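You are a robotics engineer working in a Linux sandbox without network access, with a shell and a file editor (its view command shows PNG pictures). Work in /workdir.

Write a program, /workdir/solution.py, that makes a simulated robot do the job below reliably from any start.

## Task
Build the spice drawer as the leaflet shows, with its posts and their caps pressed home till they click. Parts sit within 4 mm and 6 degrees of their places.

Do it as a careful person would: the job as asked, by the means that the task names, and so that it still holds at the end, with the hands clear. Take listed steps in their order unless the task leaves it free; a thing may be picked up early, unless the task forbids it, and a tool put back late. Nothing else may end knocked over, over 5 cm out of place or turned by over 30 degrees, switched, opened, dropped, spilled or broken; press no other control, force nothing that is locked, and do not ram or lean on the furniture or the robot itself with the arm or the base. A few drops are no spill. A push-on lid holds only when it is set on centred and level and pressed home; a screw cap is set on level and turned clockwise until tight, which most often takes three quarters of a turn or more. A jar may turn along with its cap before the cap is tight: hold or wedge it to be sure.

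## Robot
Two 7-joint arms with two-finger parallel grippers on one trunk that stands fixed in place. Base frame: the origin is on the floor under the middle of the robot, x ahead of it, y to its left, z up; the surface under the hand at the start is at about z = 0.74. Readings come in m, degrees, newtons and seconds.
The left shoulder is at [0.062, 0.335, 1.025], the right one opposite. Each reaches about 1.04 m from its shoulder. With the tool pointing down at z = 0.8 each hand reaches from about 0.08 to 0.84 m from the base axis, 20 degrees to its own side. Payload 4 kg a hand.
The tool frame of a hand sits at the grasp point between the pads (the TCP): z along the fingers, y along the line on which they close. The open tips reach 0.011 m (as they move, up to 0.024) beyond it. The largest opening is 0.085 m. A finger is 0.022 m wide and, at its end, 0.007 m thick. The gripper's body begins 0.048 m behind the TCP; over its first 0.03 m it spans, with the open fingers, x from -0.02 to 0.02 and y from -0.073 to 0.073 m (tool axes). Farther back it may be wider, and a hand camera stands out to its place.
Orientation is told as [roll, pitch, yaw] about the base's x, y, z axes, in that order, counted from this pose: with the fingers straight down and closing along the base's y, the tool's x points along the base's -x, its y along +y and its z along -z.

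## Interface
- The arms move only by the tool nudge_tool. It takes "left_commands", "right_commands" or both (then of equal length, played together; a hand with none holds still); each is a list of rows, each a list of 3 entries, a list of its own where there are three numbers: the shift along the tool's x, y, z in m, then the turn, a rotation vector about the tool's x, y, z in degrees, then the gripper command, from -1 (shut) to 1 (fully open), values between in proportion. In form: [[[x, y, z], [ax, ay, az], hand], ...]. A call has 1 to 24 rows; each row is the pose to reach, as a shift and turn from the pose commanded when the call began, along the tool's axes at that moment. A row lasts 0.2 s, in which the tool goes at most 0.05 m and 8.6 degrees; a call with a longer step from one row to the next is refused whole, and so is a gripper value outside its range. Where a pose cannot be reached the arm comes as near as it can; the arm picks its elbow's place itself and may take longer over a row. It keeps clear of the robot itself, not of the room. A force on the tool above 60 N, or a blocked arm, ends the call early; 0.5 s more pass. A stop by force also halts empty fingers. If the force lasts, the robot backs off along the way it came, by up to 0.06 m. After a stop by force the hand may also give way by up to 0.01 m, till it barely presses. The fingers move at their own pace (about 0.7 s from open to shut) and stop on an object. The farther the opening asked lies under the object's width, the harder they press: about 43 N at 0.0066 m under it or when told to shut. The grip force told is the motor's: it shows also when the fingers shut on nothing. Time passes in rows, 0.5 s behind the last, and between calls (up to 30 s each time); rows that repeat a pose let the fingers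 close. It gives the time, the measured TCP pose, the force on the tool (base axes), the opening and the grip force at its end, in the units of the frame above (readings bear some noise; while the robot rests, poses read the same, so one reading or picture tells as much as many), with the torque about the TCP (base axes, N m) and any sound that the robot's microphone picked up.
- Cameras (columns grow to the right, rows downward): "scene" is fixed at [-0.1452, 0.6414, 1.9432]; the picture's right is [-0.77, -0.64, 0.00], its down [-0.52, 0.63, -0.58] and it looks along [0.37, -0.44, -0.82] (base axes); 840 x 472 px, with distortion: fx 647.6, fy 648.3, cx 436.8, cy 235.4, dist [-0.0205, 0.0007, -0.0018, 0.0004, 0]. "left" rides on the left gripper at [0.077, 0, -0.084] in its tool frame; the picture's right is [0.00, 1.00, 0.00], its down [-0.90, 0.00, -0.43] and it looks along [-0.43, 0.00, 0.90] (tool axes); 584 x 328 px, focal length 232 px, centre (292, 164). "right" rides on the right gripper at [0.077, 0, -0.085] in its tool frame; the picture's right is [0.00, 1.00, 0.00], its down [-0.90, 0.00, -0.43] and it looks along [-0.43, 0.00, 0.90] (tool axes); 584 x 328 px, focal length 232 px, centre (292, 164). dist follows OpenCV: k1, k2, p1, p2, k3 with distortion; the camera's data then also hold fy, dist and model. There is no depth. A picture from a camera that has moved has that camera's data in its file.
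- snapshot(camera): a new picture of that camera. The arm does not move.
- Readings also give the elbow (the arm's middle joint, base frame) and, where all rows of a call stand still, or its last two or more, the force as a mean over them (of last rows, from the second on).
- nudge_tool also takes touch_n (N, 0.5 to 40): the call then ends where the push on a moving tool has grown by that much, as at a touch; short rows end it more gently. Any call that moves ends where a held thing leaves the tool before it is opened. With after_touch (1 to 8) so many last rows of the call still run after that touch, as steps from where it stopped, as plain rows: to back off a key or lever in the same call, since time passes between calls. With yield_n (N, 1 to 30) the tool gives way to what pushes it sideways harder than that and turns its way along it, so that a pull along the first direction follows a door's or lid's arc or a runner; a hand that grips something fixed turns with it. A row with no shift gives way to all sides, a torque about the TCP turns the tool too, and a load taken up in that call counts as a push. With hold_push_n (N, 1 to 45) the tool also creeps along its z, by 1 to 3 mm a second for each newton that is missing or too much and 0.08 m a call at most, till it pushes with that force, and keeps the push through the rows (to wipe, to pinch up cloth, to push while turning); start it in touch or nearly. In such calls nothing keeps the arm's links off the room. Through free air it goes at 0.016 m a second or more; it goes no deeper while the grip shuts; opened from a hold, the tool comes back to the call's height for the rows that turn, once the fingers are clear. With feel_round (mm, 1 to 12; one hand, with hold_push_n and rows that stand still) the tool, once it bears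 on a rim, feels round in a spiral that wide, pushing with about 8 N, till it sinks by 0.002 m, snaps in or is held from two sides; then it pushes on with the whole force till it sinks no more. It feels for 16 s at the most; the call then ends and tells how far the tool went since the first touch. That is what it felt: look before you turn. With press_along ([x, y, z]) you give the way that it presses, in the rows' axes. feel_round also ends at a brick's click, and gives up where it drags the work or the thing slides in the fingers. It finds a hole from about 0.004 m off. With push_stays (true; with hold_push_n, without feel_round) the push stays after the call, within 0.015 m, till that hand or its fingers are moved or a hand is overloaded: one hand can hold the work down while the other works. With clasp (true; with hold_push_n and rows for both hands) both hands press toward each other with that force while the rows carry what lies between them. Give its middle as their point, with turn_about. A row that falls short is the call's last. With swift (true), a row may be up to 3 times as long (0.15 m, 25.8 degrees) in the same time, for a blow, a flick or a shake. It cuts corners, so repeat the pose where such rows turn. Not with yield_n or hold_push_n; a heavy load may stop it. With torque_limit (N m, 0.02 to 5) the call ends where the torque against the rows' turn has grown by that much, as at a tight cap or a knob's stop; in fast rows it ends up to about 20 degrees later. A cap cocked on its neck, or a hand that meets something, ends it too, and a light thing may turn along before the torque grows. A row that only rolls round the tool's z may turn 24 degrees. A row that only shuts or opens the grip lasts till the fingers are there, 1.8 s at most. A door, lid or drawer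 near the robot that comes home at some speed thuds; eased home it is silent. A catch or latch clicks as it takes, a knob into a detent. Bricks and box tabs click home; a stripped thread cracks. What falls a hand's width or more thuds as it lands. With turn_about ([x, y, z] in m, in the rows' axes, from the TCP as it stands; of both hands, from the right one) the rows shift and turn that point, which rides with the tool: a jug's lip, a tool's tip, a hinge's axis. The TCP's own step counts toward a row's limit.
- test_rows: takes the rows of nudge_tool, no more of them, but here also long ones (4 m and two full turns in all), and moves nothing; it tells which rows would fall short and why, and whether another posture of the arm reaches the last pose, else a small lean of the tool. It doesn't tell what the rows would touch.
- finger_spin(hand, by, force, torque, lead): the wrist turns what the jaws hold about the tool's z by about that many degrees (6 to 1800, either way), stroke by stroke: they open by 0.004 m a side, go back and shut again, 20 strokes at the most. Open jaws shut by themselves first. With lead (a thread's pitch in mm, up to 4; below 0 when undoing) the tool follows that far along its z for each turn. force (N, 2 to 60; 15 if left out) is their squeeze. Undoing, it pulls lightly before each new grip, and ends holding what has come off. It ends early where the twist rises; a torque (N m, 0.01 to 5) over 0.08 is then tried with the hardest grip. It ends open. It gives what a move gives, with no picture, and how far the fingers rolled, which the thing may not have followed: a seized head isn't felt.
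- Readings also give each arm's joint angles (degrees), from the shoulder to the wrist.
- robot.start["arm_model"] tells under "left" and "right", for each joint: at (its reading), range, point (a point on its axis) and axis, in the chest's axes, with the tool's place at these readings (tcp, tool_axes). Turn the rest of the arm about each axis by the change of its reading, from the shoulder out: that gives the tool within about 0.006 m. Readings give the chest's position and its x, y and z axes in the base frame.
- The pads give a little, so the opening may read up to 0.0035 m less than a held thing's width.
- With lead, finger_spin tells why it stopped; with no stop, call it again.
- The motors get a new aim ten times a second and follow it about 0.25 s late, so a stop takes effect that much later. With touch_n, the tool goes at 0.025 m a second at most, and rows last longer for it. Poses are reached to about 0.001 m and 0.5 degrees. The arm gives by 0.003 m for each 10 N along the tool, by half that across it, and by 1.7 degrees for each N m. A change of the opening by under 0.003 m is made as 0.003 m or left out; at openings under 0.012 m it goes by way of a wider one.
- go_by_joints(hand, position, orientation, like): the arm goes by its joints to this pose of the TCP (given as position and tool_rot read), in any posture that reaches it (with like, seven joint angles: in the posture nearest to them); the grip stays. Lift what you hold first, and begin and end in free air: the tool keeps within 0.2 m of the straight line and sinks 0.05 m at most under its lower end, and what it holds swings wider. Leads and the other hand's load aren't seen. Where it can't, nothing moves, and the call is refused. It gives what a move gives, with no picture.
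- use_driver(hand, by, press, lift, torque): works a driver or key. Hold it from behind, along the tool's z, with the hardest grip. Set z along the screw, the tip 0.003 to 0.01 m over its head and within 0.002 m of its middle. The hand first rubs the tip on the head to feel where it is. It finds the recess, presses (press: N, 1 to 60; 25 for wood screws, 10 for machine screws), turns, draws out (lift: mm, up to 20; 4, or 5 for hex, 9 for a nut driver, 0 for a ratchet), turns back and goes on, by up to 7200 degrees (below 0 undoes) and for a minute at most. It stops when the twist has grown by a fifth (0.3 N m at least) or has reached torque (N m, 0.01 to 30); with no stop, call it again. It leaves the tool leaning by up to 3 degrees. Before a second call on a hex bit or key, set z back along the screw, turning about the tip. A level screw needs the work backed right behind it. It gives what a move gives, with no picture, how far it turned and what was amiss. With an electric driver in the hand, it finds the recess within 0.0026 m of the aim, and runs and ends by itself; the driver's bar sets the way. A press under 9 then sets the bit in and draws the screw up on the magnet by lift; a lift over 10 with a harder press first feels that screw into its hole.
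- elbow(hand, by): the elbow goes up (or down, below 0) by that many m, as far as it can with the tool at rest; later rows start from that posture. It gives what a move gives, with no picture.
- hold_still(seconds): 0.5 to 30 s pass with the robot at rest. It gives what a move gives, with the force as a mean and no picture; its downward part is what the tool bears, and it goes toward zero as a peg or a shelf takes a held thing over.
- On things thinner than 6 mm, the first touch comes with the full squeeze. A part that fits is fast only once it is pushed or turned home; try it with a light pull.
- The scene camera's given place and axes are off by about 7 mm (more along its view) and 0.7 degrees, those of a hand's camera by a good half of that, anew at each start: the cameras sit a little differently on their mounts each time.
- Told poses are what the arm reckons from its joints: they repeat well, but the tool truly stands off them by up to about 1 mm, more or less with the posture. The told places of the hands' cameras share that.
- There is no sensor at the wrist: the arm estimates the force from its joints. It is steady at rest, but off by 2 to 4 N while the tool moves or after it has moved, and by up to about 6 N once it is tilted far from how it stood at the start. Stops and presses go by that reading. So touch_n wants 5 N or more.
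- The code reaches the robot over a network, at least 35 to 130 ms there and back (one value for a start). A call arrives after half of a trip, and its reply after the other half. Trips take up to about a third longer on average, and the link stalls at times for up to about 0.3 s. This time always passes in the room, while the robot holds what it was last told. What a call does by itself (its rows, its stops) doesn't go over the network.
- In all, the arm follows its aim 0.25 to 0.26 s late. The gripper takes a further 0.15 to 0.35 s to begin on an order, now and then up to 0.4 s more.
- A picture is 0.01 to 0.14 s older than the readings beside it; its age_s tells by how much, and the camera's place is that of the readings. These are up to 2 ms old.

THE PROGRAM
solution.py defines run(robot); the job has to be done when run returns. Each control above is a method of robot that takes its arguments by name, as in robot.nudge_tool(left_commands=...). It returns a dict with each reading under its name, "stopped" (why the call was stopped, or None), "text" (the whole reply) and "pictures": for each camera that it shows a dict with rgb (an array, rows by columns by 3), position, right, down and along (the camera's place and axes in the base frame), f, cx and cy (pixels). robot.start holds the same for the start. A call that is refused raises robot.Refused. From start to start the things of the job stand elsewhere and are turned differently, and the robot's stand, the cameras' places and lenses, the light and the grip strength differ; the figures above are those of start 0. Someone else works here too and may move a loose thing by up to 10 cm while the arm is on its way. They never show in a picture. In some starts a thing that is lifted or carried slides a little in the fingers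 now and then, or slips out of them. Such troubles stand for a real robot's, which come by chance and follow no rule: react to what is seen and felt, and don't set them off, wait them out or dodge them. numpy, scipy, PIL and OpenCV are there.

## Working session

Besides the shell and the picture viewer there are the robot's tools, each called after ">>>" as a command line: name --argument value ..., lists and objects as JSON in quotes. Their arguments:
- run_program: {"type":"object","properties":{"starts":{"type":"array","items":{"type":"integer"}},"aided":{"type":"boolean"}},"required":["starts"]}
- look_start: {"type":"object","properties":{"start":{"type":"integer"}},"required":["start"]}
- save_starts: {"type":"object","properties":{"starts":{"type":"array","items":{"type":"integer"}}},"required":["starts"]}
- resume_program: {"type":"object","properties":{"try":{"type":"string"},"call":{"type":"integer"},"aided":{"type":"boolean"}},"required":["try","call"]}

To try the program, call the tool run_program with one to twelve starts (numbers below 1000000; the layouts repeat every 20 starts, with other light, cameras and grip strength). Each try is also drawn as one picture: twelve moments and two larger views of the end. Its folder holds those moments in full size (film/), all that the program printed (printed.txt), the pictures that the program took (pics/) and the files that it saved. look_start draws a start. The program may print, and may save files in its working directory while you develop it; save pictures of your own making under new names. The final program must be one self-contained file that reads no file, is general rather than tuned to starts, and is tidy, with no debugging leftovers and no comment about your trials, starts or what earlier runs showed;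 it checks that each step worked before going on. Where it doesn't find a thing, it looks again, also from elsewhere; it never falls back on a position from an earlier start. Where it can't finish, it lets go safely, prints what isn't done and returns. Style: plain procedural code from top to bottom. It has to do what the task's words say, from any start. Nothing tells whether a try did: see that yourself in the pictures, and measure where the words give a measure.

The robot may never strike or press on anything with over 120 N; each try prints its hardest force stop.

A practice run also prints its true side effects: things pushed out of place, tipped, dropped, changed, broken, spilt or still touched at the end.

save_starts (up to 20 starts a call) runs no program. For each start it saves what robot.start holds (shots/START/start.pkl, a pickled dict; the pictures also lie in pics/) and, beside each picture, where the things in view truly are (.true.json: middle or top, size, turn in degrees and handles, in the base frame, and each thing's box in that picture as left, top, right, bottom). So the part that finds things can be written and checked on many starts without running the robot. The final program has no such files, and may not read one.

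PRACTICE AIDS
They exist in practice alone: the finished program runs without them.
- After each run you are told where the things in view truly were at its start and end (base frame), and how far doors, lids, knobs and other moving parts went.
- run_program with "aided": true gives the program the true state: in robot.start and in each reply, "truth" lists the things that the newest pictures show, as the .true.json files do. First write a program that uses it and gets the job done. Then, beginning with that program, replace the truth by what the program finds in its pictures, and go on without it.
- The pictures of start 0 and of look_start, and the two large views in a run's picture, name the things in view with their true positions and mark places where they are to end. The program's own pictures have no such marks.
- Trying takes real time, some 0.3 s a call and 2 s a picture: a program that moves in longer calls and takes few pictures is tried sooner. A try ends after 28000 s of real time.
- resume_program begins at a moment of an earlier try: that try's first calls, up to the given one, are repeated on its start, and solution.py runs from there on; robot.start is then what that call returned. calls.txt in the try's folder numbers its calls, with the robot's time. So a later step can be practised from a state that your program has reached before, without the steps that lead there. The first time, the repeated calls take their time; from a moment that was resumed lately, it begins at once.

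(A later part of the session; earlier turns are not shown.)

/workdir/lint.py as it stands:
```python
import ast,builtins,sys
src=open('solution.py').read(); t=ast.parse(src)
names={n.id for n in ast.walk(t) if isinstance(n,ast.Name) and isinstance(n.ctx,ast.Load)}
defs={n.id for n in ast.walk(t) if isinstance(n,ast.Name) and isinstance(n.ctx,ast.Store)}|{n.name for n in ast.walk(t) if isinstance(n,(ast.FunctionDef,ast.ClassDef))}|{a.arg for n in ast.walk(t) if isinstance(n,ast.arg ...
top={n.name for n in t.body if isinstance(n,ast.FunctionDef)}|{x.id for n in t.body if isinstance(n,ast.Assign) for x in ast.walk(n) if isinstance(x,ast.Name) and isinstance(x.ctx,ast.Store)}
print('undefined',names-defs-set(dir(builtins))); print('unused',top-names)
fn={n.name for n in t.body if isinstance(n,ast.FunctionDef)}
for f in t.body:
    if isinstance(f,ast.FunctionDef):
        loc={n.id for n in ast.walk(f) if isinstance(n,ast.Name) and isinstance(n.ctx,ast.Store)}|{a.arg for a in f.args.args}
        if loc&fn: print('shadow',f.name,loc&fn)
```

```bash
cd /workdir; ls; ls runs | tail -8; wc -l src/*.py; python3 final.py; python3 lint.py; diff <(cat fallback_034.py) final_solution.py | head -200
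```

```text
a.txt
b.txt
build.py
cal0.py
cal_0_left.pkl
cal_0_right.pkl
ck.py
ck_356.pkl
core.py
dbg.py
dr.py
drop.py
ed.py
ev.sh
ex1.py
ex2.py
ex3.py
ex4.py
f0.txt
f1.txt
fa.pkl
fallback_034.py
fb.pkl
fc.py
fcases.pkl
final.py
final_solution.py
fnd.py
fq.txt
g0.txt
g1.txt
h0.txt
h1.txt
inj.py
kin0.py
lg.py
lib0.py
lint.py
mkck.py
mkres.py
mont.py
o.png
o1.png
o_189.png
o_80-6.png
off.py
pics
pm.py
runs
shots
show.py
solution.py
src
src_v1
src_v2
src_v3
src_v4
start0
summ.py
t1.py
t10.py
t11.py
t2.py
t20.py
t21.py
t22.py
t23.py
t24.py
t25.py
t26.py
t26a.py
t26b.py
t27.py
t3.py
t30.py
t31.py
t32.py
t33.py
t34.py
t35.py
t36.py
t37.py
t38.py
t3b.py
t4.py
t40.py
t41.py
t42.py
t43.py
t44.py
t45.py
t46.py
t47.py
t5.py
t50.py
t51.py
t52.py
t53.py
t54.py
t6.py
t7.py
t8.py
t9.py
tools.py
tr.py
v
vis0.py
034_start305
034_start306
034_start307
034_start308
034_start309
034_start310
034_start311
035_start310
   230 src/a_models.py
   218 src/b_arm.py
   206 src/c_vision.py
   282 src/d_finding.py
   169 src/d_stray.py
   540 src/e_planning.py
   364 src/f_handling.py
   220 src/g_main.py
  2229 total
long lines: []
2196 lines
undefined set()
unused {'run'}
1153a1154,1157
> def gap_to(part, points):
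>     return box_distance(transform(inverse(part.place), np.asarray(points)), part.shape.hull).min()
> 
> 
1162,1164c1166,1167
<     corners, bottom = transform(tool, box_corners(hand_boxes(opening))), world.parts[0]
<     return min(corners[:, 2].min() - TABLE_Z,
<                box_distance(transform(inverse(bottom.place), corners), bottom.shape.hull).min())
---
>     corners = transform(tool, box_corners(hand_boxes(opening)))
>     return min(corners[:, 2].min() - TABLE_Z, gap_to(world.parts[0], corners))
1184c1187
<     """How far below a part's top the finger tips may go, in mm, best first."""
---
>     """How far below a part's top the finger tips may go, in mm, each with a cost."""
1186,1187c1189,1190
<         return {"post": [36, 20, 8], "front": [21]}.get(kind, [32, 24, 17])
<     return [min(height - 2, 24)] if height > 8 else [height + 5, height - 1]
---
>         return {"post": {36: 0, 20: 0.8, 8: 1.4}, "front": {21: 0}}.get(kind, {32: 0, 24: 0.4, 17: 0.75})
>     return {min(height - 2, 24): 0, 7: 2} if height > 9 else {height + 5: 0, height - 1: 0.3}
1211c1214
<         cost = ((offset - 5) / 60) ** 2 + (depths[0] - depth) / 20 + 2 * (corner / (depth * MM)) ** 2 + abs(skew) / 12
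---
>         cost = ((offset - 5) / 60) ** 2 + depths[depth] + 2 * (corner / (depth * MM)) ** 2 + abs(skew) / 12
1293a1297,1301
> def marks_of(tool):
>     """Where the TCP and the camera are; by these a pose that has failed is known again."""
>     return list(transform(tool, np.array([np.zeros(3), CAMERA_IN_TOOL])))
> 
> 
1303c1311,1312
<         cost += sum(np.exp(-(np.linalg.norm(source[:3, 3] - spot) / 0.02) ** 2) for spot in world.missed)
---
>         cost += sum(0.7 * np.exp(-(np.linalg.norm(mark - spot) / 0.025) ** 2)
>                     for mark, spot in product(marks_of(source), world.missed))
1489,1494d1497
< def gap_below(part, other):
<     """How far the other part is from this one and from the space under it."""
<     cloud = cloud_below(transform(part.place, part.shape.outline))
<     return box_distance(transform(inverse(other.place), cloud), other.shape.hull).min()
< 
< 
1497,1498c1500,1502
<     near = sorted((other for other in loose() if other is not part and gap_below(part, other) > -2 * MM),
<                   key=lambda other: gap_below(part, other))[:5]
---
>     under = cloud_below(transform(part.place, part.shape.outline))
>     near = sorted((other for other in loose() if other is not part and gap_to(other, under) > -2 * MM),
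>                   key=lambda other: gap_to(other, under))[:5]
1534c1538,1543
< def plan_drag(part):
---
> def may_press(tool, cloud, sag):
>     """Whether the shut hand is clear of other things here, even if it sinks so far."""
>     return clearance(raised(tool, -sag), SHUT, cloud) > 3 * MM
> 
> 
> def plan_drag(part, sag):
1542c1551
<     for hand, spot, heading, tilt in product(HANDS, spots, range(0, 360, 30), (0, 15, 30)):
---
>     for hand, spot, heading, tilt in product(HANDS, spots, range(0, 360, 30), (0, 7, 15, 30)):
1546c1555
<         if cost < 6 and clearance(tool, SHUT, cloud) > 3 * MM:
---
>         if cost < 6 and may_press(tool, cloud, sag):
1556c1565
<                     clearance(tool, SHUT, cloud) > 3 * MM for tool in line_to(plan.source, goal, 0.012)):
---
>                     may_press(tool, cloud, sag) for tool in line_to(plan.source, goal, 0.012)):
1722c1731
<     world.missed.append(source[:3, 3])
---
>     world.missed += marks_of(source)
1739,1740c1748
<     world.missed.pop()
<     world.finds = []
---
>     world.missed, world.finds = world.missed[:-2], []
1905c1913
<     if plan := plan_drag(part):
---
>     if plan := plan_drag(part, 0.014) or plan_drag(part, 0.004):
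2048c2056
<     if np.linalg.norm((bottom.place[:3, 3] - point)[:2]) < 0.25:
---
>     if gap_to(bottom, [[*point[:2], TABLE_Z]]) < 0.16:
```

```bash
cd /workdir; cat src/a_models.py src/b_arm.py
```

```text
"""Build the spice drawer of the leaflet.

Both hand cameras are calibrated on the drawer's bottom, the parts are found by fitting
their edges to the pictures, and each part is looked at again before it is gripped, in the
fingers, and in its place. Poses are 4x4 matrices in the base frame, in metres.
"""
from contextlib import suppress
from functools import cache
from itertools import combinations, product
from types import SimpleNamespace

import cv2
import numpy as np
from scipy.spatial.transform import Rotation

MM = 0.001
HANDS = ("left", "right")
OTHER = {"left": "right", "right": "left"}
SIDE = {"left": 1, "right": -1}

world = SimpleNamespace(last_view={})  # all that is known about the robot and the table; filled by run


# ---------------------------------------------------------------- poses


def pose(position=(0, 0, 0), turn=(0, 0, 0)):
    """A pose from a position and a rotation vector in degrees."""
    result = np.eye(4)
    result[:3, :3] = Rotation.from_rotvec(np.array(turn, float), degrees=True).as_matrix()
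    result[:3, 3] = position
    return result


def flat_pose(x, y, z, yaw=0.0):
    return pose((x, y, z), (0, 0, yaw))


def tool_pose(position, heading, tilt):
    """The camera sits on the side of heading; the fingers lean that way by tilt."""
    result = pose(position, (0, 0, heading)) @ pose(turn=(0, -tilt, 0))
    return result @ np.diag([1.0, -1.0, -1.0, 1.0])


def shifted(start, shift):
    result = start.copy()
    result[:3, 3] += shift
    return result


def raised(start, height):
    return shifted(start, (0, 0, height))


def backed_off(tool):
    return tool @ pose((0, 0, -0.11))


def unit(vectors):
    return vectors / np.linalg.norm(vectors, axis=-1, keepdims=True)


def inverse(of):
    return np.linalg.inv(of)


def middle_of(part):
    return transform(part.place, (part.shape.low + part.shape.high) / 2)


def transform(by, points):
    return points @ by[:3, :3].T + by[:3, 3]


def turn_of(matrix):
    return Rotation.from_matrix(matrix[:3, :3]).as_rotvec(degrees=True)


def yaw_of(matrix):
    return np.degrees(np.arctan2(matrix[1, 0], matrix[0, 0]))


def heading_of(tool):
    return np.degrees(np.arctan2(tool[0, 1], -tool[1, 1]))


def tilt_of(tool):
    return np.degrees(np.arctan2(tool[2, 0], -tool[2, 2]))


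def gap_between(first, second):
    """Distance and angle between two poses."""
    step = inverse(first) @ second
    return np.linalg.norm(step[:3, 3]), np.linalg.norm(turn_of(step))


QUARTER_TURNS = [pose(turn=turn) for turn in Rotation.create_group("O").as_rotvec(degrees=True)]
FACES = [pose(turn=turn) for turn in (  # each brings another face of a part to the top
    (0, 0, 0), (90, 0, 0), (-90, 0, 0), (0, 90, 0), (0, -90, 0), (180, 0, 0))]


# ---------------------------------------------------------------- shapes
# A shape is a set of boxes (low corner, high corner) and points along its edges. A part's
# frame has x along its length and z up, with the origin in the middle of its seat.


def box(x, y, z):
    """A box from three spans in mm; a single number is a half width."""
    spans = [(-span, span) if np.isscalar(span) else sorted(span) for span in (x, y, z)]
    return np.array(spans, float).T * MM


def box_distance(points, boxes):
    """Signed distance of each point to each box."""
    beyond = np.maximum(boxes[:, 0] - points[:, None], points[:, None] - boxes[:, 1])
    return np.linalg.norm(np.maximum(beyond, 0), axis=2) + np.minimum(beyond.max(axis=2), 0)


def box_corners(boxes):
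    upper = np.array(list(product((False, True), repeat=3)))
    return np.where(upper, boxes[:, 1, None], boxes[:, 0, None]).reshape(-1, 3)


def box_edges(boxes, count):
    """Points on all edges of the boxes, and the edges' directions."""
    points, directions = [], []
    for corners, axis, first, second in product(boxes, range(3), (0, 1), (0, 1)):
        shares = count(corners[1, axis] - corners[0, axis])
        line = np.empty((len(shares), 3))
        line[:, axis] = corners[0, axis] + shares * (corners[1, axis] - corners[0, axis])
        line[:, axis - 1] = corners[first, axis - 1]
        line[:, axis - 2] = corners[second, axis - 2]
        points.append(line)
        directions.append(np.tile(np.eye(3)[axis], (len(line), 1)))
    return np.vstack(points), np.vstack(directions)


def shares_for_seeing(length):
    count = int(np.ceil(1.2 * np.sqrt(length / MM))) * (length > 2 * MM)
    return (np.arange(count) + 1) / (count + 1)


def shares_for_touching(length):
    return np.linspace(0, 1, int(length / (5 * MM)) + 2)


def make_shape(boxes, hull=None, holes=()):
    """The boxes give edges and hide things; the hull is what can be hit, its first box the body."""
    solid = np.array(boxes)
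    points, directions = box_edges(solid, shares_for_seeing)
    across = np.roll(directions, 1, axis=1), np.roll(directions, 2, axis=1)
    filled = sum(box_distance(points + 0.2 * MM * (a * across[0] + b * across[1]), solid).min(1) < 0
                 for a, b in product((-1, 1), repeat=2))
    points, directions = points[filled == 1], directions[filled == 1]
    if holes:
        rims, rim_directions = box_edges(holes, shares_for_seeing)
        top = rims[:, 2] > -0.1 * MM
        points = np.vstack([points, rims[top]])
        directions = np.vstack([directions, rim_directions[top]])
    hull = solid if hull is None else np.array(hull)
    return SimpleNamespace(boxes=solid, points=points, directions=directions, hull=hull,
                           outline=box_edges(hull, shares_for_touching)[0], corners=box_corners(hull),
                           low=hull[:, 0].min(0), high=hull[:, 1].max(0))


HOLE_X, HOLE_Y, PITCH = 136, 86, 65
CORNERS = list(product((-1, 1), repeat=2))
RIBS = [box((x + 3 * side, x + 7.5 * side), (3, 8), (0, 58))
        for x in (-PITCH, 0, PITCH) for side in (-1, 1)]
RIB_HULLS = [box((x - 10, x + 10), (3, 8), (0, 62)) for x in (-PITCH, 0, PITCH)]
LONG_WALL = box(130, 3, (0, 66))
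HANDLE = box(38, (-23, -3), (32, 42))

SHAPES = {
    "bottom": make_shape(
        [box(152, 102, (-16, 0))],
        holes=[box((a * HOLE_X - 6.35, a * HOLE_X + 6.35), (b * HOLE_Y - 6.35, b * HOLE_Y + 6.35),
                   (-14, 0)) for a, b in CORNERS]),
    "post": make_shape(
        [box((3.6 * a, 12 * a), (3.6 * b, 12 * b), (0, 90.5)) for a, b in CORNERS]
        + [box((4.9 * a, 10.7 * a), (4.9 * b, 10.7 * b), (90.5, 92)) for a, b in CORNERS]
        + [box(6, 6, (-11, 0)), box(2.8, 2.8, (0, 92))],
        hull=[box(12, 12, (0, 92)), box(6, 6, (-12, 0))]),
    "front": make_shape([LONG_WALL, *RIBS], hull=[LONG_WALL, *RIB_HULLS, HANDLE]),
    "back": make_shape([LONG_WALL, *RIBS], hull=[LONG_WALL, *RIB_HULLS]),
    "side": make_shape([box(80, 3, (0, 66))]),
    "short divider": make_shape(
        [box((3, 82), 2.5, (0, 58)), box((-82, -3), 2.5, (0, 58)), box(3, 2.5, (0, 29))],
        hull=[box(82, 2.5, (0, 58))]),
    "long divider": make_shape(
        [box(131.5, 2.5, (29, 58))]
        + [box((a * start, a * end), 2.5, (0, 29))
           for a in (-1, 1) for start, end in ((3, PITCH - 3), (PITCH + 3, 131.5))],
        hull=[box(131.5, 2.5, (0, 58))]),
    "long rail": make_shape(
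        [box(122, 7, (0, 14)), box((122, 130), 3, (0, 14)), box((-130, -122), 3, (0, 14))]),
    "short rail": make_shape(
        [box(72, 7, (0, 14)), box((72, 80), 3, (0, 14)), box((-80, -72), 3, (0, 14))]),
    "cap": make_shape([box(15.35, 15.35, (0, 14))], holes=[box(12.35, 12.35, (-1, 0))]),
}

FINGER_HALF_WIDTH = 11 * MM
CAMERA_IN_TOOL = np.array([77, 0, -85]) * MM
CAMERA_VIEW = np.array([-0.43, 0, 0.903])


def finger_reach(opening):
    """How far the finger tips reach beyond the TCP."""
    return np.sqrt((57 * MM) ** 2 - (opening / 2 - 5.5 * MM) ** 2) - 32.7 * MM


@cache
def hand_boxes(opening):
    """The hand in its tool frame; the first two boxes are the pads."""
    half, tip = opening / 2 / MM, finger_reach(opening) / MM
    fingers = [(11, half, half + 7, tip, tip - 38),
               (12, half + 2, half + 13, tip - 6, tip - 38),
               (18, half, half + 31, tip - 39, tip - 58),
               (20, 0.3 * half + 2, 0.7 * half + 46, tip - 56, tip - 75),
               (20, 0, 0.3 * half + 63, tip - 72, -100)]
    return np.array(
        [box(width, (side * inner, side * outer), (low, high))
         for width, inner, outer, low, high in fingers for side in (-1, 1)]
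        + [box(20, 42, (-100, -48)), box(39, 42, (-200, -98)), box((-61, -30), 18, (-119, -79)),
           box((58, 108), 22, (-116, -80)), box((30, 100), 46, (-170, -105)),
           box(55, 55, (-330, -200))])


def debug(*what):
    print("%6.1f" % world.reading["time"], *(each if isinstance(each, (str, bool)) else np.round(each, 3) for each in what))


# ---------------------------------------------------------------- the arms

TOOL_AT_ZERO = np.diag([-1.0, 1.0, -1.0])
JOINT_SIGNS = {"left": np.array([-1, 1, 1, 1, 1, 1, 1]), "right": np.array([1, 1, -1, 1, -1, 1, -1])}
JOINT_LOW = np.array([-150, 5, -150, 10, -150, 15, -162])
JOINT_HIGH = np.array([150, 115, 150, 141, 150, 112, 162])
SWIVELS = np.arange(-20, 81, 10)
WIDE_OPEN = 85 * MM
SHUT = 0.0


class Trouble(Exception):
    """A step did not go as planned. It tells why, and may name a point to look at."""


def take_reply(reply):
    world.reading = reply
    world.clicked = world.clicked or any(
        "heard" in line and ("snap" in line or "click" in line) for line in reply["text"].split("\n"))
    return reply


def measured(hand):
    result = np.eye(4)
    turn = Rotation.from_euler("xyz", world.reading[hand + "_tool_rot"], degrees=True)
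    result[:3, :3] = turn.as_matrix() @ TOOL_AT_ZERO
    result[:3, 3] = world.reading[hand + "_position"]
    return result


def opening_of(hand):
    return world.reading[hand + "_gripper_width"]


def force_on(hand):
    return np.array(world.reading[hand + "_force"])


def arm_geometry(start, hand):
    """Shoulder, and the lengths of upper arm, forearm and hand."""
    model = start["arm_model"][hand]
    points = np.array([*model["point"], model["tcp"]])
    shoulder = np.array(start["chest position"]) + [points[0, 0], points[0, 1], points[1, 2]]
    return shoulder, np.linalg.norm(points[[3, 5, 7]] - points[[1, 3, 5]], axis=1)


def postures(hand, tool):
    """Joint angles for a tool pose at several places of the elbow, and how strained each is."""
    shoulder, (upper, fore, palm) = world.arms[hand]
    axis = tool[:3, 3] - palm * tool[:3, 2] - shoulder
    span = np.linalg.norm(axis)
    if not 0.26 < span < upper + fore - 0.006:
        return np.zeros((1, 7)), np.array([np.inf])
    axis /= span
    along = (upper ** 2 - fore ** 2 + span ** 2) / (2 * span)
    up = np.array([0, 0, 1]) - axis * axis[2]
    up /= np.linalg.norm(up)
    swivel = np.radians(SWIVELS)[:, None]
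    elbow = along * axis + np.sqrt(upper ** 2 - along ** 2) * (
        np.cos(swivel) * up + np.sin(swivel) * np.cross(up, axis) * SIDE[hand])
    links = elbow / upper, (span * axis - elbow) / fore
    hinge = np.cross(*links)
    hinge /= np.linalg.norm(hinge, axis=1, keepdims=True)
    frames = [np.stack([np.cross(hinge, link), hinge, link], axis=2) for link in links]
    wrist = frames[1].transpose(0, 2, 1) @ tool[:3, :3] @ np.diag([-1, -1, 1])
    bend = np.degrees(np.arccos((links[0] * links[1]).sum(1)))
    joints = np.column_stack([ball_angles(frames[0]), bend, ball_angles(wrist)])
    excess = np.maximum(JOINT_LOW - joints, joints - JOINT_HIGH)
    strain = ((SWIVELS - 25) / 60) ** 2 + ((np.maximum(excess + 20, 0) / 20) ** 2).sum(1)
    return joints * JOINT_SIGNS[hand], np.where(excess.max(1) > 0, np.inf, strain)


def ball_angles(frames):
    """The z-y-z angles of rotation matrices."""
    return np.degrees(np.column_stack([np.arctan2(frames[:, 1, 2], frames[:, 0, 2]),
                                       np.arccos(np.clip(frames[:, 2, 2], -1, 1)),
                                       np.arctan2(frames[:, 2, 1], -frames[:, 2, 0])]))


def tools_at(hand, joints):
    """The tool's poses for rows of joint angles."""
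    shoulder, lengths = world.arms[hand]
    tools, frames = np.tile(pose(shoulder), (len(joints), 1, 1)), Rotation.identity()
    for axes, angles, length in zip(("ZYZ", "Y", "ZYZ"), np.hsplit(joints * JOINT_SIGNS[hand], [3, 4]), lengths):
        frames = frames * Rotation.from_euler(axes, angles, degrees=True)
        tools[:, :3, 3] += frames.apply([0, 0, length])
    tools[:, :3, :3] = frames.as_matrix() @ np.diag([-1, -1, 1])
    return tools


def best_posture(hand, tool):
    joints, strains = postures(hand, tool)
    return joints[strains.argmin()], strains.min()


def strain_at(hand, tool):
    return best_posture(hand, tool)[1]


def holds(hand):
    return world.held is not None and world.held.hand == hand


def grips(plan):
    return plan.grasp.width - 3.5 * MM < opening_of(plan.hand) < plan.grasp.width + 2 * MM


def check_hold():
    """Follow the part that is held, and notice when it has slipped out."""
    if plan := world.held:
        plan.part.place = measured(plan.hand) @ inverse(plan.grasp.tool)
        if not grips(plan):
            world.held = None
            lose(plan.part)
            raise Trouble(f"the {plan.part.kind} has slipped out", middle_of(plan.part))


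def follow(hand, path, touch=None, **options):
    """Run the tool through these poses. Tells whether it went all the way."""
    grip = float(np.clip(2 * world.asked[hand] / WIDE_OPEN - 1, -1, 1))
    options.update({"touch_n": touch} if touch else {})
    for first in range(0, len(path), 24):
        start, poses = world.aim[hand], path[first:first + 24]
        steps = [inverse(start) @ goal for goal in poses]
        rows = [[step[:3, 3].tolist(), turn_of(step).tolist(), grip] for step in steps]
        reply = take_reply(world.robot.nudge_tool(**{hand + "_commands": rows}, **options))
        stopped = reply["stopped"] or "out of reach" in reply["text"]
        world.aim[hand] = measured(hand) if stopped else poses[-1]
        if "on the row's line" in (reply["stopped"] or ""):
            line = poses[-1][:3, 3] - start[:3, 3]
            share = (measured(hand)[:3, 3] - start[:3, 3]) @ line / max(line @ line, 1e-12)
            on_line = shifted(poses[-1], (share - 1) * line)
            if gap_between(on_line, measured(hand))[0] < 2 * MM:  # else the hand has given way
                world.aim[hand] = on_line
        check_hold()
        if stopped:
            return False
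    return True


def line_to(start, goal, step):
    distance, angle = gap_between(start, goal)
    count = max(1, int(np.ceil(max(distance / step, angle / 7.5))))
    turn = turn_of(inverse(start) @ goal)
    return [shifted(start @ pose(turn=turn * share), (goal[:3, 3] - start[:3, 3]) * share)
            for share in np.arange(1, count + 1) / count]


def move(hand, goal, step=0.035, touch=None):
    return follow(hand, line_to(world.aim[hand], goal, step), touch)


def set_fingers(hand, opening):
    world.asked[hand] = opening
    follow(hand, [world.aim[hand]])


def go_by_joints(hand, goal, joints):
    turn = Rotation.from_matrix(goal[:3, :3] @ TOOL_AT_ZERO).as_euler("xyz", degrees=True)
    try:
        reply = take_reply(world.robot.go_by_joints(
            hand=hand, position=goal[:3, 3].tolist(), orientation=turn.tolist(), like=joints.tolist()))
    except world.robot.Refused:
        return
    world.aim[hand] = measured(hand) if reply["stopped"] else goal
    check_hold()
    if reply["stopped"]:
        raise Trouble(reply["stopped"])


def glide(hand, goal, joints, splits=3):
    """Go by the joints; where the hand or its load would sag or swing out, by way of a better midpoint."""
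    way = np.linspace(world.reading[hand + "_joint angles"], joints, 9)
    tools = tools_at(hand, way)
    corners = corners_with(world.held.grasp) if holds(hand) else box_corners(hand_boxes(opening_of(hand)))
    lows = np.array([transform(tool, corners)[:, 2].min() for tool in tools])
    swing = ((tools[0] + tools[-1]) / 2 - tools[4])[:3, 3] * [1, 1, 0]
    if splits and (lows.min() < min(lows[0], lows[-1], world.ceiling) - 4 * MM or np.linalg.norm(swing) > 0.03):
        for share in (1, 0.5, 0):
            middle = raised(shifted(tools[4], share * swing), max((lows[0] + lows[-1]) / 2 + 0.01 - lows[4], 0))
            choices, strains = postures(hand, middle)
            changes = np.abs(choices - way[4]).max(1) + strains
            if changes.min() < 45:
                glide(hand, middle, choices[changes.argmin()], splits - 1)
                return glide(hand, goal, joints, splits - 1)
    go_by_joints(hand, goal, joints)


def route(hand, start, goal):
    """Even steps from start to goal, turning the way round that suits the arm best."""
    turn = (heading_of(goal) - heading_of(start)) % 360
    routes = []
    for swing in (turn, turn - 360):
        lean = turn_of(inverse(start) @ pose(turn=(0, 0, -swing)) @ goal)
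        shift = goal[:3, 3] - start[:3, 3]
        count = int(max(np.linalg.norm(shift) / 0.2, abs(swing) / 40, np.linalg.norm(lean) / 40)) + 1
        steps = [pose(turn=(0, 0, swing * share)) @ start @ pose(turn=lean * share)
                 for share in np.arange(1, count + 1) / count]
        for index, step in enumerate(steps, 1):
            step[:3, 3] = start[:3, 3] + shift * index / count
        joints, strains = zip(*(best_posture(hand, step) for step in [start, *steps]))
        jump = np.abs(np.diff(joints, axis=0)).max()
        routes.append((min(max(strains[1:]), 20) + abs(swing) / 360 + max(jump - 120, 0) / 20, steps))
    return min(routes, key=lambda entry: entry[0])[1]


def travel(hand, goal):
    """Go through free air, in a good posture all the way, with a load above all else."""
    for step in route(hand, world.aim[hand], goal):
        if holds(hand):
            step = max(step, aloft(step, world.held.grasp), key=lambda tool: tool[2, 3])
        joints, strain = best_posture(hand, step)
        if np.isfinite(strain):
            glide(hand, step, joints)
    if gap_between(world.aim[hand], step)[0] > MM and not move(hand, step):
        raise Trouble("a place is out of reach")
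```

```bash
cd /workdir; cat src/f_handling.py
```

```text
# ---------------------------------------------------------------- handling

GUIDES = {  # how far above its seat a part meets each thing that guides it, in mm
    "post": [12], "front": [92], "back": [92], "side": [92], "short divider": [66, 59],
    "long divider": [66, 58, 29], "long rail": [26], "short rail": [26], "cap": [92 - CAP_SEAT]}
NUDGES = [  # along and across the part in mm, and about the vertical in mm at its ends
    (0, 0, 0), (0, 0, 0), (0, 1, 0), (0, -1, 0), (1, 0, 0), (-1, 0, 0), (0, 0, 1), (0, 0, -1),
    (1.5, 1.5, 0), (-1.5, -1.5, 0), (1.5, -1.5, 0), (-1.5, 1.5, 0), (0, 2.2, 0), (0, -2.2, 0)]


def use_hand(hand):
    go_to_rest(OTHER[hand])
    world.busy = hand


def rise(hand, height):
    """Straight up, until the TCP is at this height."""
    if height > world.aim[hand][2, 3]:
        move(hand, raised(world.aim[hand], height - world.aim[hand][2, 3]), 0.02)


def beside(hand, tool):
    """A pose from which the camera sees the side of what is under the tool."""
    choices = [shifted(tool, side * 0.08 * tool[:3, 1] + [0, 0, 0.02]) for side in (-1, 1)]
    return min(choices, key=lambda choice: min(strain_at(hand, choice), 20) + 5 * choice[0, 3])


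def is_there(part, views):
    """Whether the views show a loose part about where it is thought to be; corrects its pose."""
    searches = np.array([8, 5, 0, 4]) * MM, np.array([part.shape.high[0], 0, 0, 0])
    result = max((refit(part, views, spans) for spans in searches), key=lambda result: result.merit)
    newest = refit(new_part(part.kind, result.place), views[-1:], np.zeros(4), part)
    least = 0.4 - 0.03 * world.troubles
    debug("  confirm", part.kind, result.share, result.count, result.merit, (result.place[:3, 3] - part.place[:3, 3]) * 1e3)
    if part.kind in ("front", "back"):
        reverse = new_part(part.kind, result.place @ pose(turn=(0, 0, 180)))
        if refit(reverse, views, np.array([3, 2, 0, 0]) * MM, part).merit > result.merit + 0.07 * result.count:
            debug("NOTE reversed")
            return False
    if result.share < least or newest.count > 20 and newest.share < least - 0.1:
        debug("NOTE gone", result.share, newest.share)
        return False
    part.place = result.place
    return True


def confirm(part, views):
    before = part.place
    if not (there := is_there(part, views)):
        lose(part)
    if not there or misfit(part, before) > 0.02:
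        raise Trouble(f"the {part.kind} is not where it was", middle_of(part))


def fit_drawer(views, near, spread, guess=np.eye(4)):
    """The motion that makes the drawer, after a first guess at it, match the views."""
    result = fit([(part.shape, guess @ part.place) for part in built()], guess @ near, views, blockers_but(*built()),
                 [5 * MM, 5 * MM, 0, 0, 0, 1.5], spread, 1)
    debug("  drawer", views[0].hand, result.share, result.count, (result.motion @ guess @ near - near)[:3, 3] * 1e3, turn_of(result.motion @ guess))
    if result.share < 0.32:
        raise Trouble("the drawer is not where it was", world.parts[0].place[:3, 3])
    return result.motion @ guess


def move_drawer(motion):
    for part in built():
        part.place = motion @ part.place


def refit_drawer(views, near, guess=np.eye(4)):
    """Correct the drawer's pose to what the views show."""
    move_drawer(fit_drawer(views, near, [3 * MM, 3 * MM, 1e-5, 1e-3, 1e-3, 1], guess))


def side_view(hand, near):
    """A view of the watching hand, with its camera's pose corrected to agree with the drawer."""
    view = take_view(hand)
    view.told = inverse(fit_drawer([view], near, [3 * MM, 3 * MM, MM, 0.1, 0.1, 1])) @ view.told
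    return view


def pick(plan):
    """Look at the part while the hand comes down on it, grip it and lift it."""
    part, hand, grasp = plan.part, plan.hand, plan.grasp
    use_hand(hand)
    set_fingers(hand, plan.opening)
    above = aloft(plan.source, grasp)
    lookout = tool_pose(above[:3, 3], heading_of(above), np.clip(tilt_of(above), -10, 25))
    views = [look_from(hand, beside(hand, lookout))]
    confirm(part, views)
    travel(hand, above)
    views.append(take_view(hand))
    confirm(part, views)
    source = closing(part, grasp, plan.lean)[0]
    out = way_out(source)
    over = transform(part.place, part.shape.corners)[:, 2].max() + 35 * MM - source[2, 3]
    world.missed += marks_of(source)
    if not move(hand, shifted(source, over * out), 0.005, touch=9):
        raise Trouble(f"something is in the way of the {part.kind}")
    confirm(part, views + [take_view(hand)])
    source, shut, _ = closing(part, grasp, plan.lean)
    move(hand, shifted(source, over * out))
    if not move(hand, shifted(source, 8 * MM * out), 0.004, touch=9):
        raise Trouble(f"something is in the way of the {part.kind}")
    if not move(hand, source, 0.003, touch=7):
        move(hand, shifted(world.aim[hand], (2.5 * MM + (measured(hand) - world.aim[hand])[:3, 3] @ out) * out))
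    set_fingers(hand, SHUT)
    if gap_between(source, shut)[0] > MM:
        move(hand, shut, 0.002)
    miss = inverse(shut) @ measured(hand)
    debug("  gripped", opening_of(hand) * 1e3, miss[:3, 3] * 1e3, turn_of(miss), force_on(hand))
    if not grips(plan):
        lose(part)
        raise Trouble(f"the fingers have missed the {part.kind}")
    world.missed, world.finds = world.missed[:-2], []
    plan.grasp = changed(grasp, tool=grasp.tool @ pose(miss[:3, 3] * [1, 0, 1], turn_of(miss) * [0, 1, 0]))
    world.held = plan
    rise(hand, aloft(shut, grasp)[2, 3])


def fit_hold(plan, views, along, up, pitch):
    """Correct the part's pose in the fingers, searching so far in the plane of the pads."""
    part, tool = plan.part, measured(plan.hand)
    pads = tool @ pose((0, 0, 8 * MM), (0, -tilt_of(tool), 0))
    result = fit([(part.shape, part.place)], pads, views, blockers_but(part), [along, 0, up, 0, pitch, 0],
                 [2 * MM if along else 0.2 * MM, 0.5 * MM, 2 * MM, 0.3, 0.5, 0.2], 5)
    debug("  hold", result.share, result.count, (inverse(pads) @ result.motion @ pads)[:3, 3] * 1e3, turn_of(inverse(pads) @ result.motion @ pads))
    part.place = result.motion @ part.place
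    plan.grasp = changed(plan.grasp, tool=inverse(part.place) @ tool)
    return result.share


def look_at_hold(plan, near, guided=False):
    """See with both cameras where the drawer is and how the part sits in the fingers."""
    own = take_view(plan.hand)
    refit_drawer([own], near)
    side = side_view(OTHER[plan.hand], near)
    fit_hold(plan, [side], 0 if guided else 10 * MM, 10 * MM, 7)
    if fit_hold(plan, [own, side], 0 if guided else 3 * MM, 3 * MM, 1.5) < 0.35:
        raise Trouble(f"the {plan.part.kind} has shifted in the fingers")
    note("hold", plan.part)


def hand_over(giver):
    """Pass the part to the other hand in the air."""
    part, taker = giver.part, giver.taker
    go_to_rest(taker.hand)
    travel(giver.hand, giver.meeting @ giver.grasp.tool)
    set_fingers(taker.hand, passing_opening(taker))
    try:
        travel(taker.hand, backed_off(part.place @ taker.grasp.tool))
        fit_hold(giver, [take_view(hand) for hand in HANDS], 10 * MM, 10 * MM, 7)
        move(taker.hand, backed_off(part.place @ taker.grasp.tool))
        if not move(taker.hand, part.place @ taker.grasp.tool, 0.005, touch=9):
            raise Trouble(f"the other hand cannot get at the {part.kind}")
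        set_fingers(taker.hand, SHUT)
        debug("  taken", opening_of(taker.hand) * 1e3, force_on(taker.hand), force_on(giver.hand))
        if not grips(taker):
            raise Trouble(f"the other hand has missed the {part.kind}")
        world.held, world.busy = taker, taker.hand
    finally:
        empty = giver if holds(taker.hand) else taker
        set_fingers(empty.hand, passing_opening(empty))
        move(empty.hand, backed_off(world.aim[empty.hand]), 0.015)
        go_to_rest(empty.hand)


def start_watching(hand, part):
    for tool in watching_poses(hand, part):
        return travel(hand, tool)
    raise Trouble("the free hand finds no place to look from")


def sink(hand, height, touch):
    """Straight down until the TCP is at this height or meets something. Tells how far off it ends."""
    start = world.aim[hand]
    for _ in range(2):
        move(hand, raised(start, world.aim[hand][2, 3] - start[2, 3] + height - measured(hand)[2, 3]), 0.003, touch)
        debug("  sunk", (measured(hand)[2, 3] - height) * 1e3, force_on(hand), world.reading[hand + "_moment"])
        if measured(hand)[2, 3] - height < 2.5 * MM:
            break
    return measured(hand)[2, 3] - height


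def misfit(part, target):
    """How far the part's corners are from where they should be."""
    corners = part.shape.corners
    return np.linalg.norm(transform(part.place, corners) - transform(target, corners), axis=1).max()


def lower(plan, place, nudge):
    """Bring the part down its guides, looking behind each one. Tells whether it reached its seat."""
    part, hand, bottom = plan.part, plan.hand, world.parts[0]
    guides = np.array(GUIDES[part.kind]) * MM
    for _ in range(4):
        hover = raised(bottom.place @ place, guides[0] + 9 * MM)
        if not move(hand, hover @ plan.grasp.tool, 0.005, touch=9):
            raise Trouble(f"something is in the way of the {part.kind}")
        look_at_hold(plan, bottom.place @ place)
        if misfit(part, raised(bottom.place @ place, guides[0] + 9 * MM)) < 3 * MM:
            break
    along, across, turn = np.array(nudge) * MM
    target = bottom.place @ place @ pose((along, across, 0), (0, 0, np.degrees(turn / max(part.shape.high[0], 0.05))))
    move(hand, raised(target, guides[0] + 3 * MM) @ plan.grasp.tool)
    debug("  line")
    for level in [*np.maximum(guides - 6.5 * MM, 3 * MM), 0]:
        touch = 8 if level > guides[0] - 10 * MM else 12
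        left = sink(hand, (target @ plan.grasp.tool)[2, 3] + level - MM * (level == 0), touch)
        if part.kind in CLICKING:
            return left < 2.5 * MM
        look_at_hold(plan, target, guided=True)
        debug("  level", level * 1e3, left * 1e3, misfit(part, raised(target, level)) * 1e3)
        if misfit(part, raised(target, level)) > 3.5 * MM:
            return False
    return True


def press(hand):
    """Push straight down, harder and harder, until it clicks."""
    spot = measured(hand)[:3, 3]
    for _ in range(24):
        if world.clicked or force_on(hand)[2] > 50:
            break
        drift = (measured(hand)[:3, 3] - spot) * [1, 1, 0]
        move(hand, shifted(world.aim[hand], -0.7 * drift - [0, 0, 2.5 * MM]))
        debug("  press", (measured(hand)[:3, 3] - spot) * 1e3, force_on(hand), world.clicked)
    move(hand, measured(hand))
    return world.clicked


def let_go(plan, opening):
    world.held = None
    set_fingers(plan.hand, opening)
    rise(plan.hand, aloft(world.aim[plan.hand], plan.grasp)[2, 3])


def count_as_built(part, place):
    """Take a part for being in this place of the drawer, but for the play that it has there."""
    seat = world.parts[0].place @ place
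    play = np.array([0, 0, 0] if part.kind in CLICKING else [3.2, 0.6, 0]) * MM
    part.place = seat @ pose(np.clip((inverse(seat) @ part.place)[:3, 3], -play, play))
    part.built, part.checked, part.slot = True, False, place


def sits_well(part, views, along):
    """Whether the views show a part in its place; it is sought so far along its length.

    One that has been seen there before is only doubted if it is plainly gone.
    """
    result = refit(part, views, np.array([along, MM, 4 * MM * (not part.checked), MM]))
    miss = inverse(world.parts[0].place @ part.slot) @ result.place
    debug("  placed", part.kind, result.share, result.count, miss[:3, 3] * 1e3, turn_of(miss))
    if result.share < 0.3 or np.abs(miss[1:3, 3]).max() > 3.5 * MM:
        return part.checked and (result.share > 0.15 or result.count < 300)
    part.place = result.place
    count_as_built(part, part.slot)
    part.checked = True
    return True


def insert(plan, place):
    """Carry the part to its place in the drawer, and set it in."""
    part, hand, watcher = plan.part, plan.hand, OTHER[plan.hand]
    bottom, place = world.parts[0], place @ plan.turn
    clear = (GUIDES[part.kind][0] + 9) * MM
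    travel(hand, aloft(bottom.place @ place @ plan.grasp.tool, plan.grasp))
    start_watching(watcher, changed(part, place=raised(bottom.place @ place, clear)))
    look_at_hold(plan, bottom.place @ place)
    world.clicked = False
    for nudge in NUDGES:
        if lower(plan, place, nudge) and (part.kind not in CLICKING or press(hand)):
            break
        rise(hand, (bottom.place @ place @ plan.grasp.tool)[2, 3] + clear)
        travel(hand, aloft(world.aim[hand], plan.grasp))
    else:
        raise Trouble(f"the {part.kind} does not go in")
    count_as_built(part, place)
    let_go(plan, plan.release)
    own = take_view(hand)
    refit_drawer([own], part.place)
    if not sits_well(part, [own, side_view(watcher, part.place)], 0):
        raise Trouble(f"the {part.kind} does not sit in its place", middle_of(part))
    note("placed", part)
    go_to_rest(watcher)


def drag(part):
    """Draw a part that cannot be gripped into the open. It has to be found again afterwards."""
    if plan := plan_drag(part, 0.014) or plan_drag(part, 0.004):
        hand = plan.hand
        debug("NOTE drag", part.kind, hand, plan.cost, middle_of(part), plan.shift, plan.lever, heading_of(plan.source), tilt_of(plan.source))
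        use_hand(hand)
        set_fingers(hand, SHUT)
        above = raised(plan.source, max(world.ceiling + 0.04 - plan.source[2, 3], 0.04))
        travel(hand, above)
        world.missed.append(middle_of(part) + plan.shift)
        if move(hand, raised(plan.source, 0.02), 0.005, touch=9):
            move(hand, raised(plan.source, -0.012), 0.002, touch=6)
            debug("  pressed", (measured(hand) - plan.source)[:3, 3] * 1e3, force_on(hand))
            follow(hand, [world.aim[hand]] * 15, hold_push_n=8)
            follow(hand, line_to(world.aim[hand], shifted(world.aim[hand], plan.shift), 0.004), hold_push_n=8)
            debug("  dragged", (measured(hand) - plan.source)[:3, 3] * 1e3, force_on(hand))
            part.place = shifted(part.place, plan.shift)
        rise(hand, above[2, 3])
    lose(part)
    raise Trouble(f"the {part.kind} cannot be gripped where it lies", middle_of(part))


def park(part):
    """Set a part down on a free spot of the table; if it cannot be gripped, work it free."""
    plan = plan_parking(part)
    if not plan and world.held:
        raise Trouble(f"the {part.kind} cannot be put aside")
    if not plan and not (plan := plan_clearing(part)):
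        drag(part)
    part = plan.part
    debug("park", part.kind, plan.hand, plan.cost, part.place[:2, 3], plan.place[:2, 3], yaw_of(plan.place))
    if not world.held:
        pick(plan)
    hand, seat = plan.hand, plan.place @ plan.turn @ plan.grasp.tool
    use_hand(hand)
    travel(hand, aloft(seat, plan.grasp))
    arrived = move(hand, raised(seat, 8 * MM), 0.005, touch=9)
    if arrived:
        move(hand, raised(seat, -2 * MM), 0.002, touch=5)
    move(hand, raised(world.aim[hand], measured(hand)[2, 3] - world.aim[hand][2, 3]))
    let_go(plan, plan.release)
    part.checked = True
    if not arrived:
        raise Trouble(f"the {part.kind} has come down on something")
    part.place = plan.place @ plan.turn
    part.vague = is_astray(part)


def pull_drawer():
    """Draw the drawer to its site by one of its posts."""
    bottom, plans = world.parts[0], []
    motion = world.site @ inverse(bottom.place)
    for post in built(*CLICKING):
        options = [changed(option, cost=option.cost + 5 * post.place[0, 3]
                           + strain_at(option.hand, motion @ option.source)) for option in pick_options(post)]
        plans += with_room([option for option in options if option.cost < 12], room_at_source, obstacles(all_but(post)))
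    if plan := cheapest(plans):
        hand, post = plan.hand, plan.part
        use_hand(hand)
        set_fingers(hand, plan.opening)
        refit_drawer([look_from(hand, aloft(plan.source, plan.grasp))], post.place)
        source = post.place @ plan.grasp.tool
        if not move(hand, source, 0.005, touch=9):
            raise Trouble("something is in the way of the post")
        set_fingers(hand, SHUT)
        start = measured(hand)
        for step in line_to(world.aim[hand], world.site @ inverse(bottom.place) @ source, 0.008):
            move(hand, step, 0.002)
            debug("  pull", (measured(hand) - start)[:3, 3] * 1e3, turn_of(measured(hand) @ inverse(start)), force_on(hand), world.reading[hand + "_moment"])
            if np.linalg.norm(force_on(hand)) > 30:
                break
        move(hand, measured(hand))
        moved = measured(hand) @ inverse(start) @ post.place
        move_drawer(flat_pose(*moved[:2, 3], post.place[2, 3], yaw_of(moved)) @ inverse(post.place))
        let_go(plan, plan.opening)
    world.site = bottom.place
```

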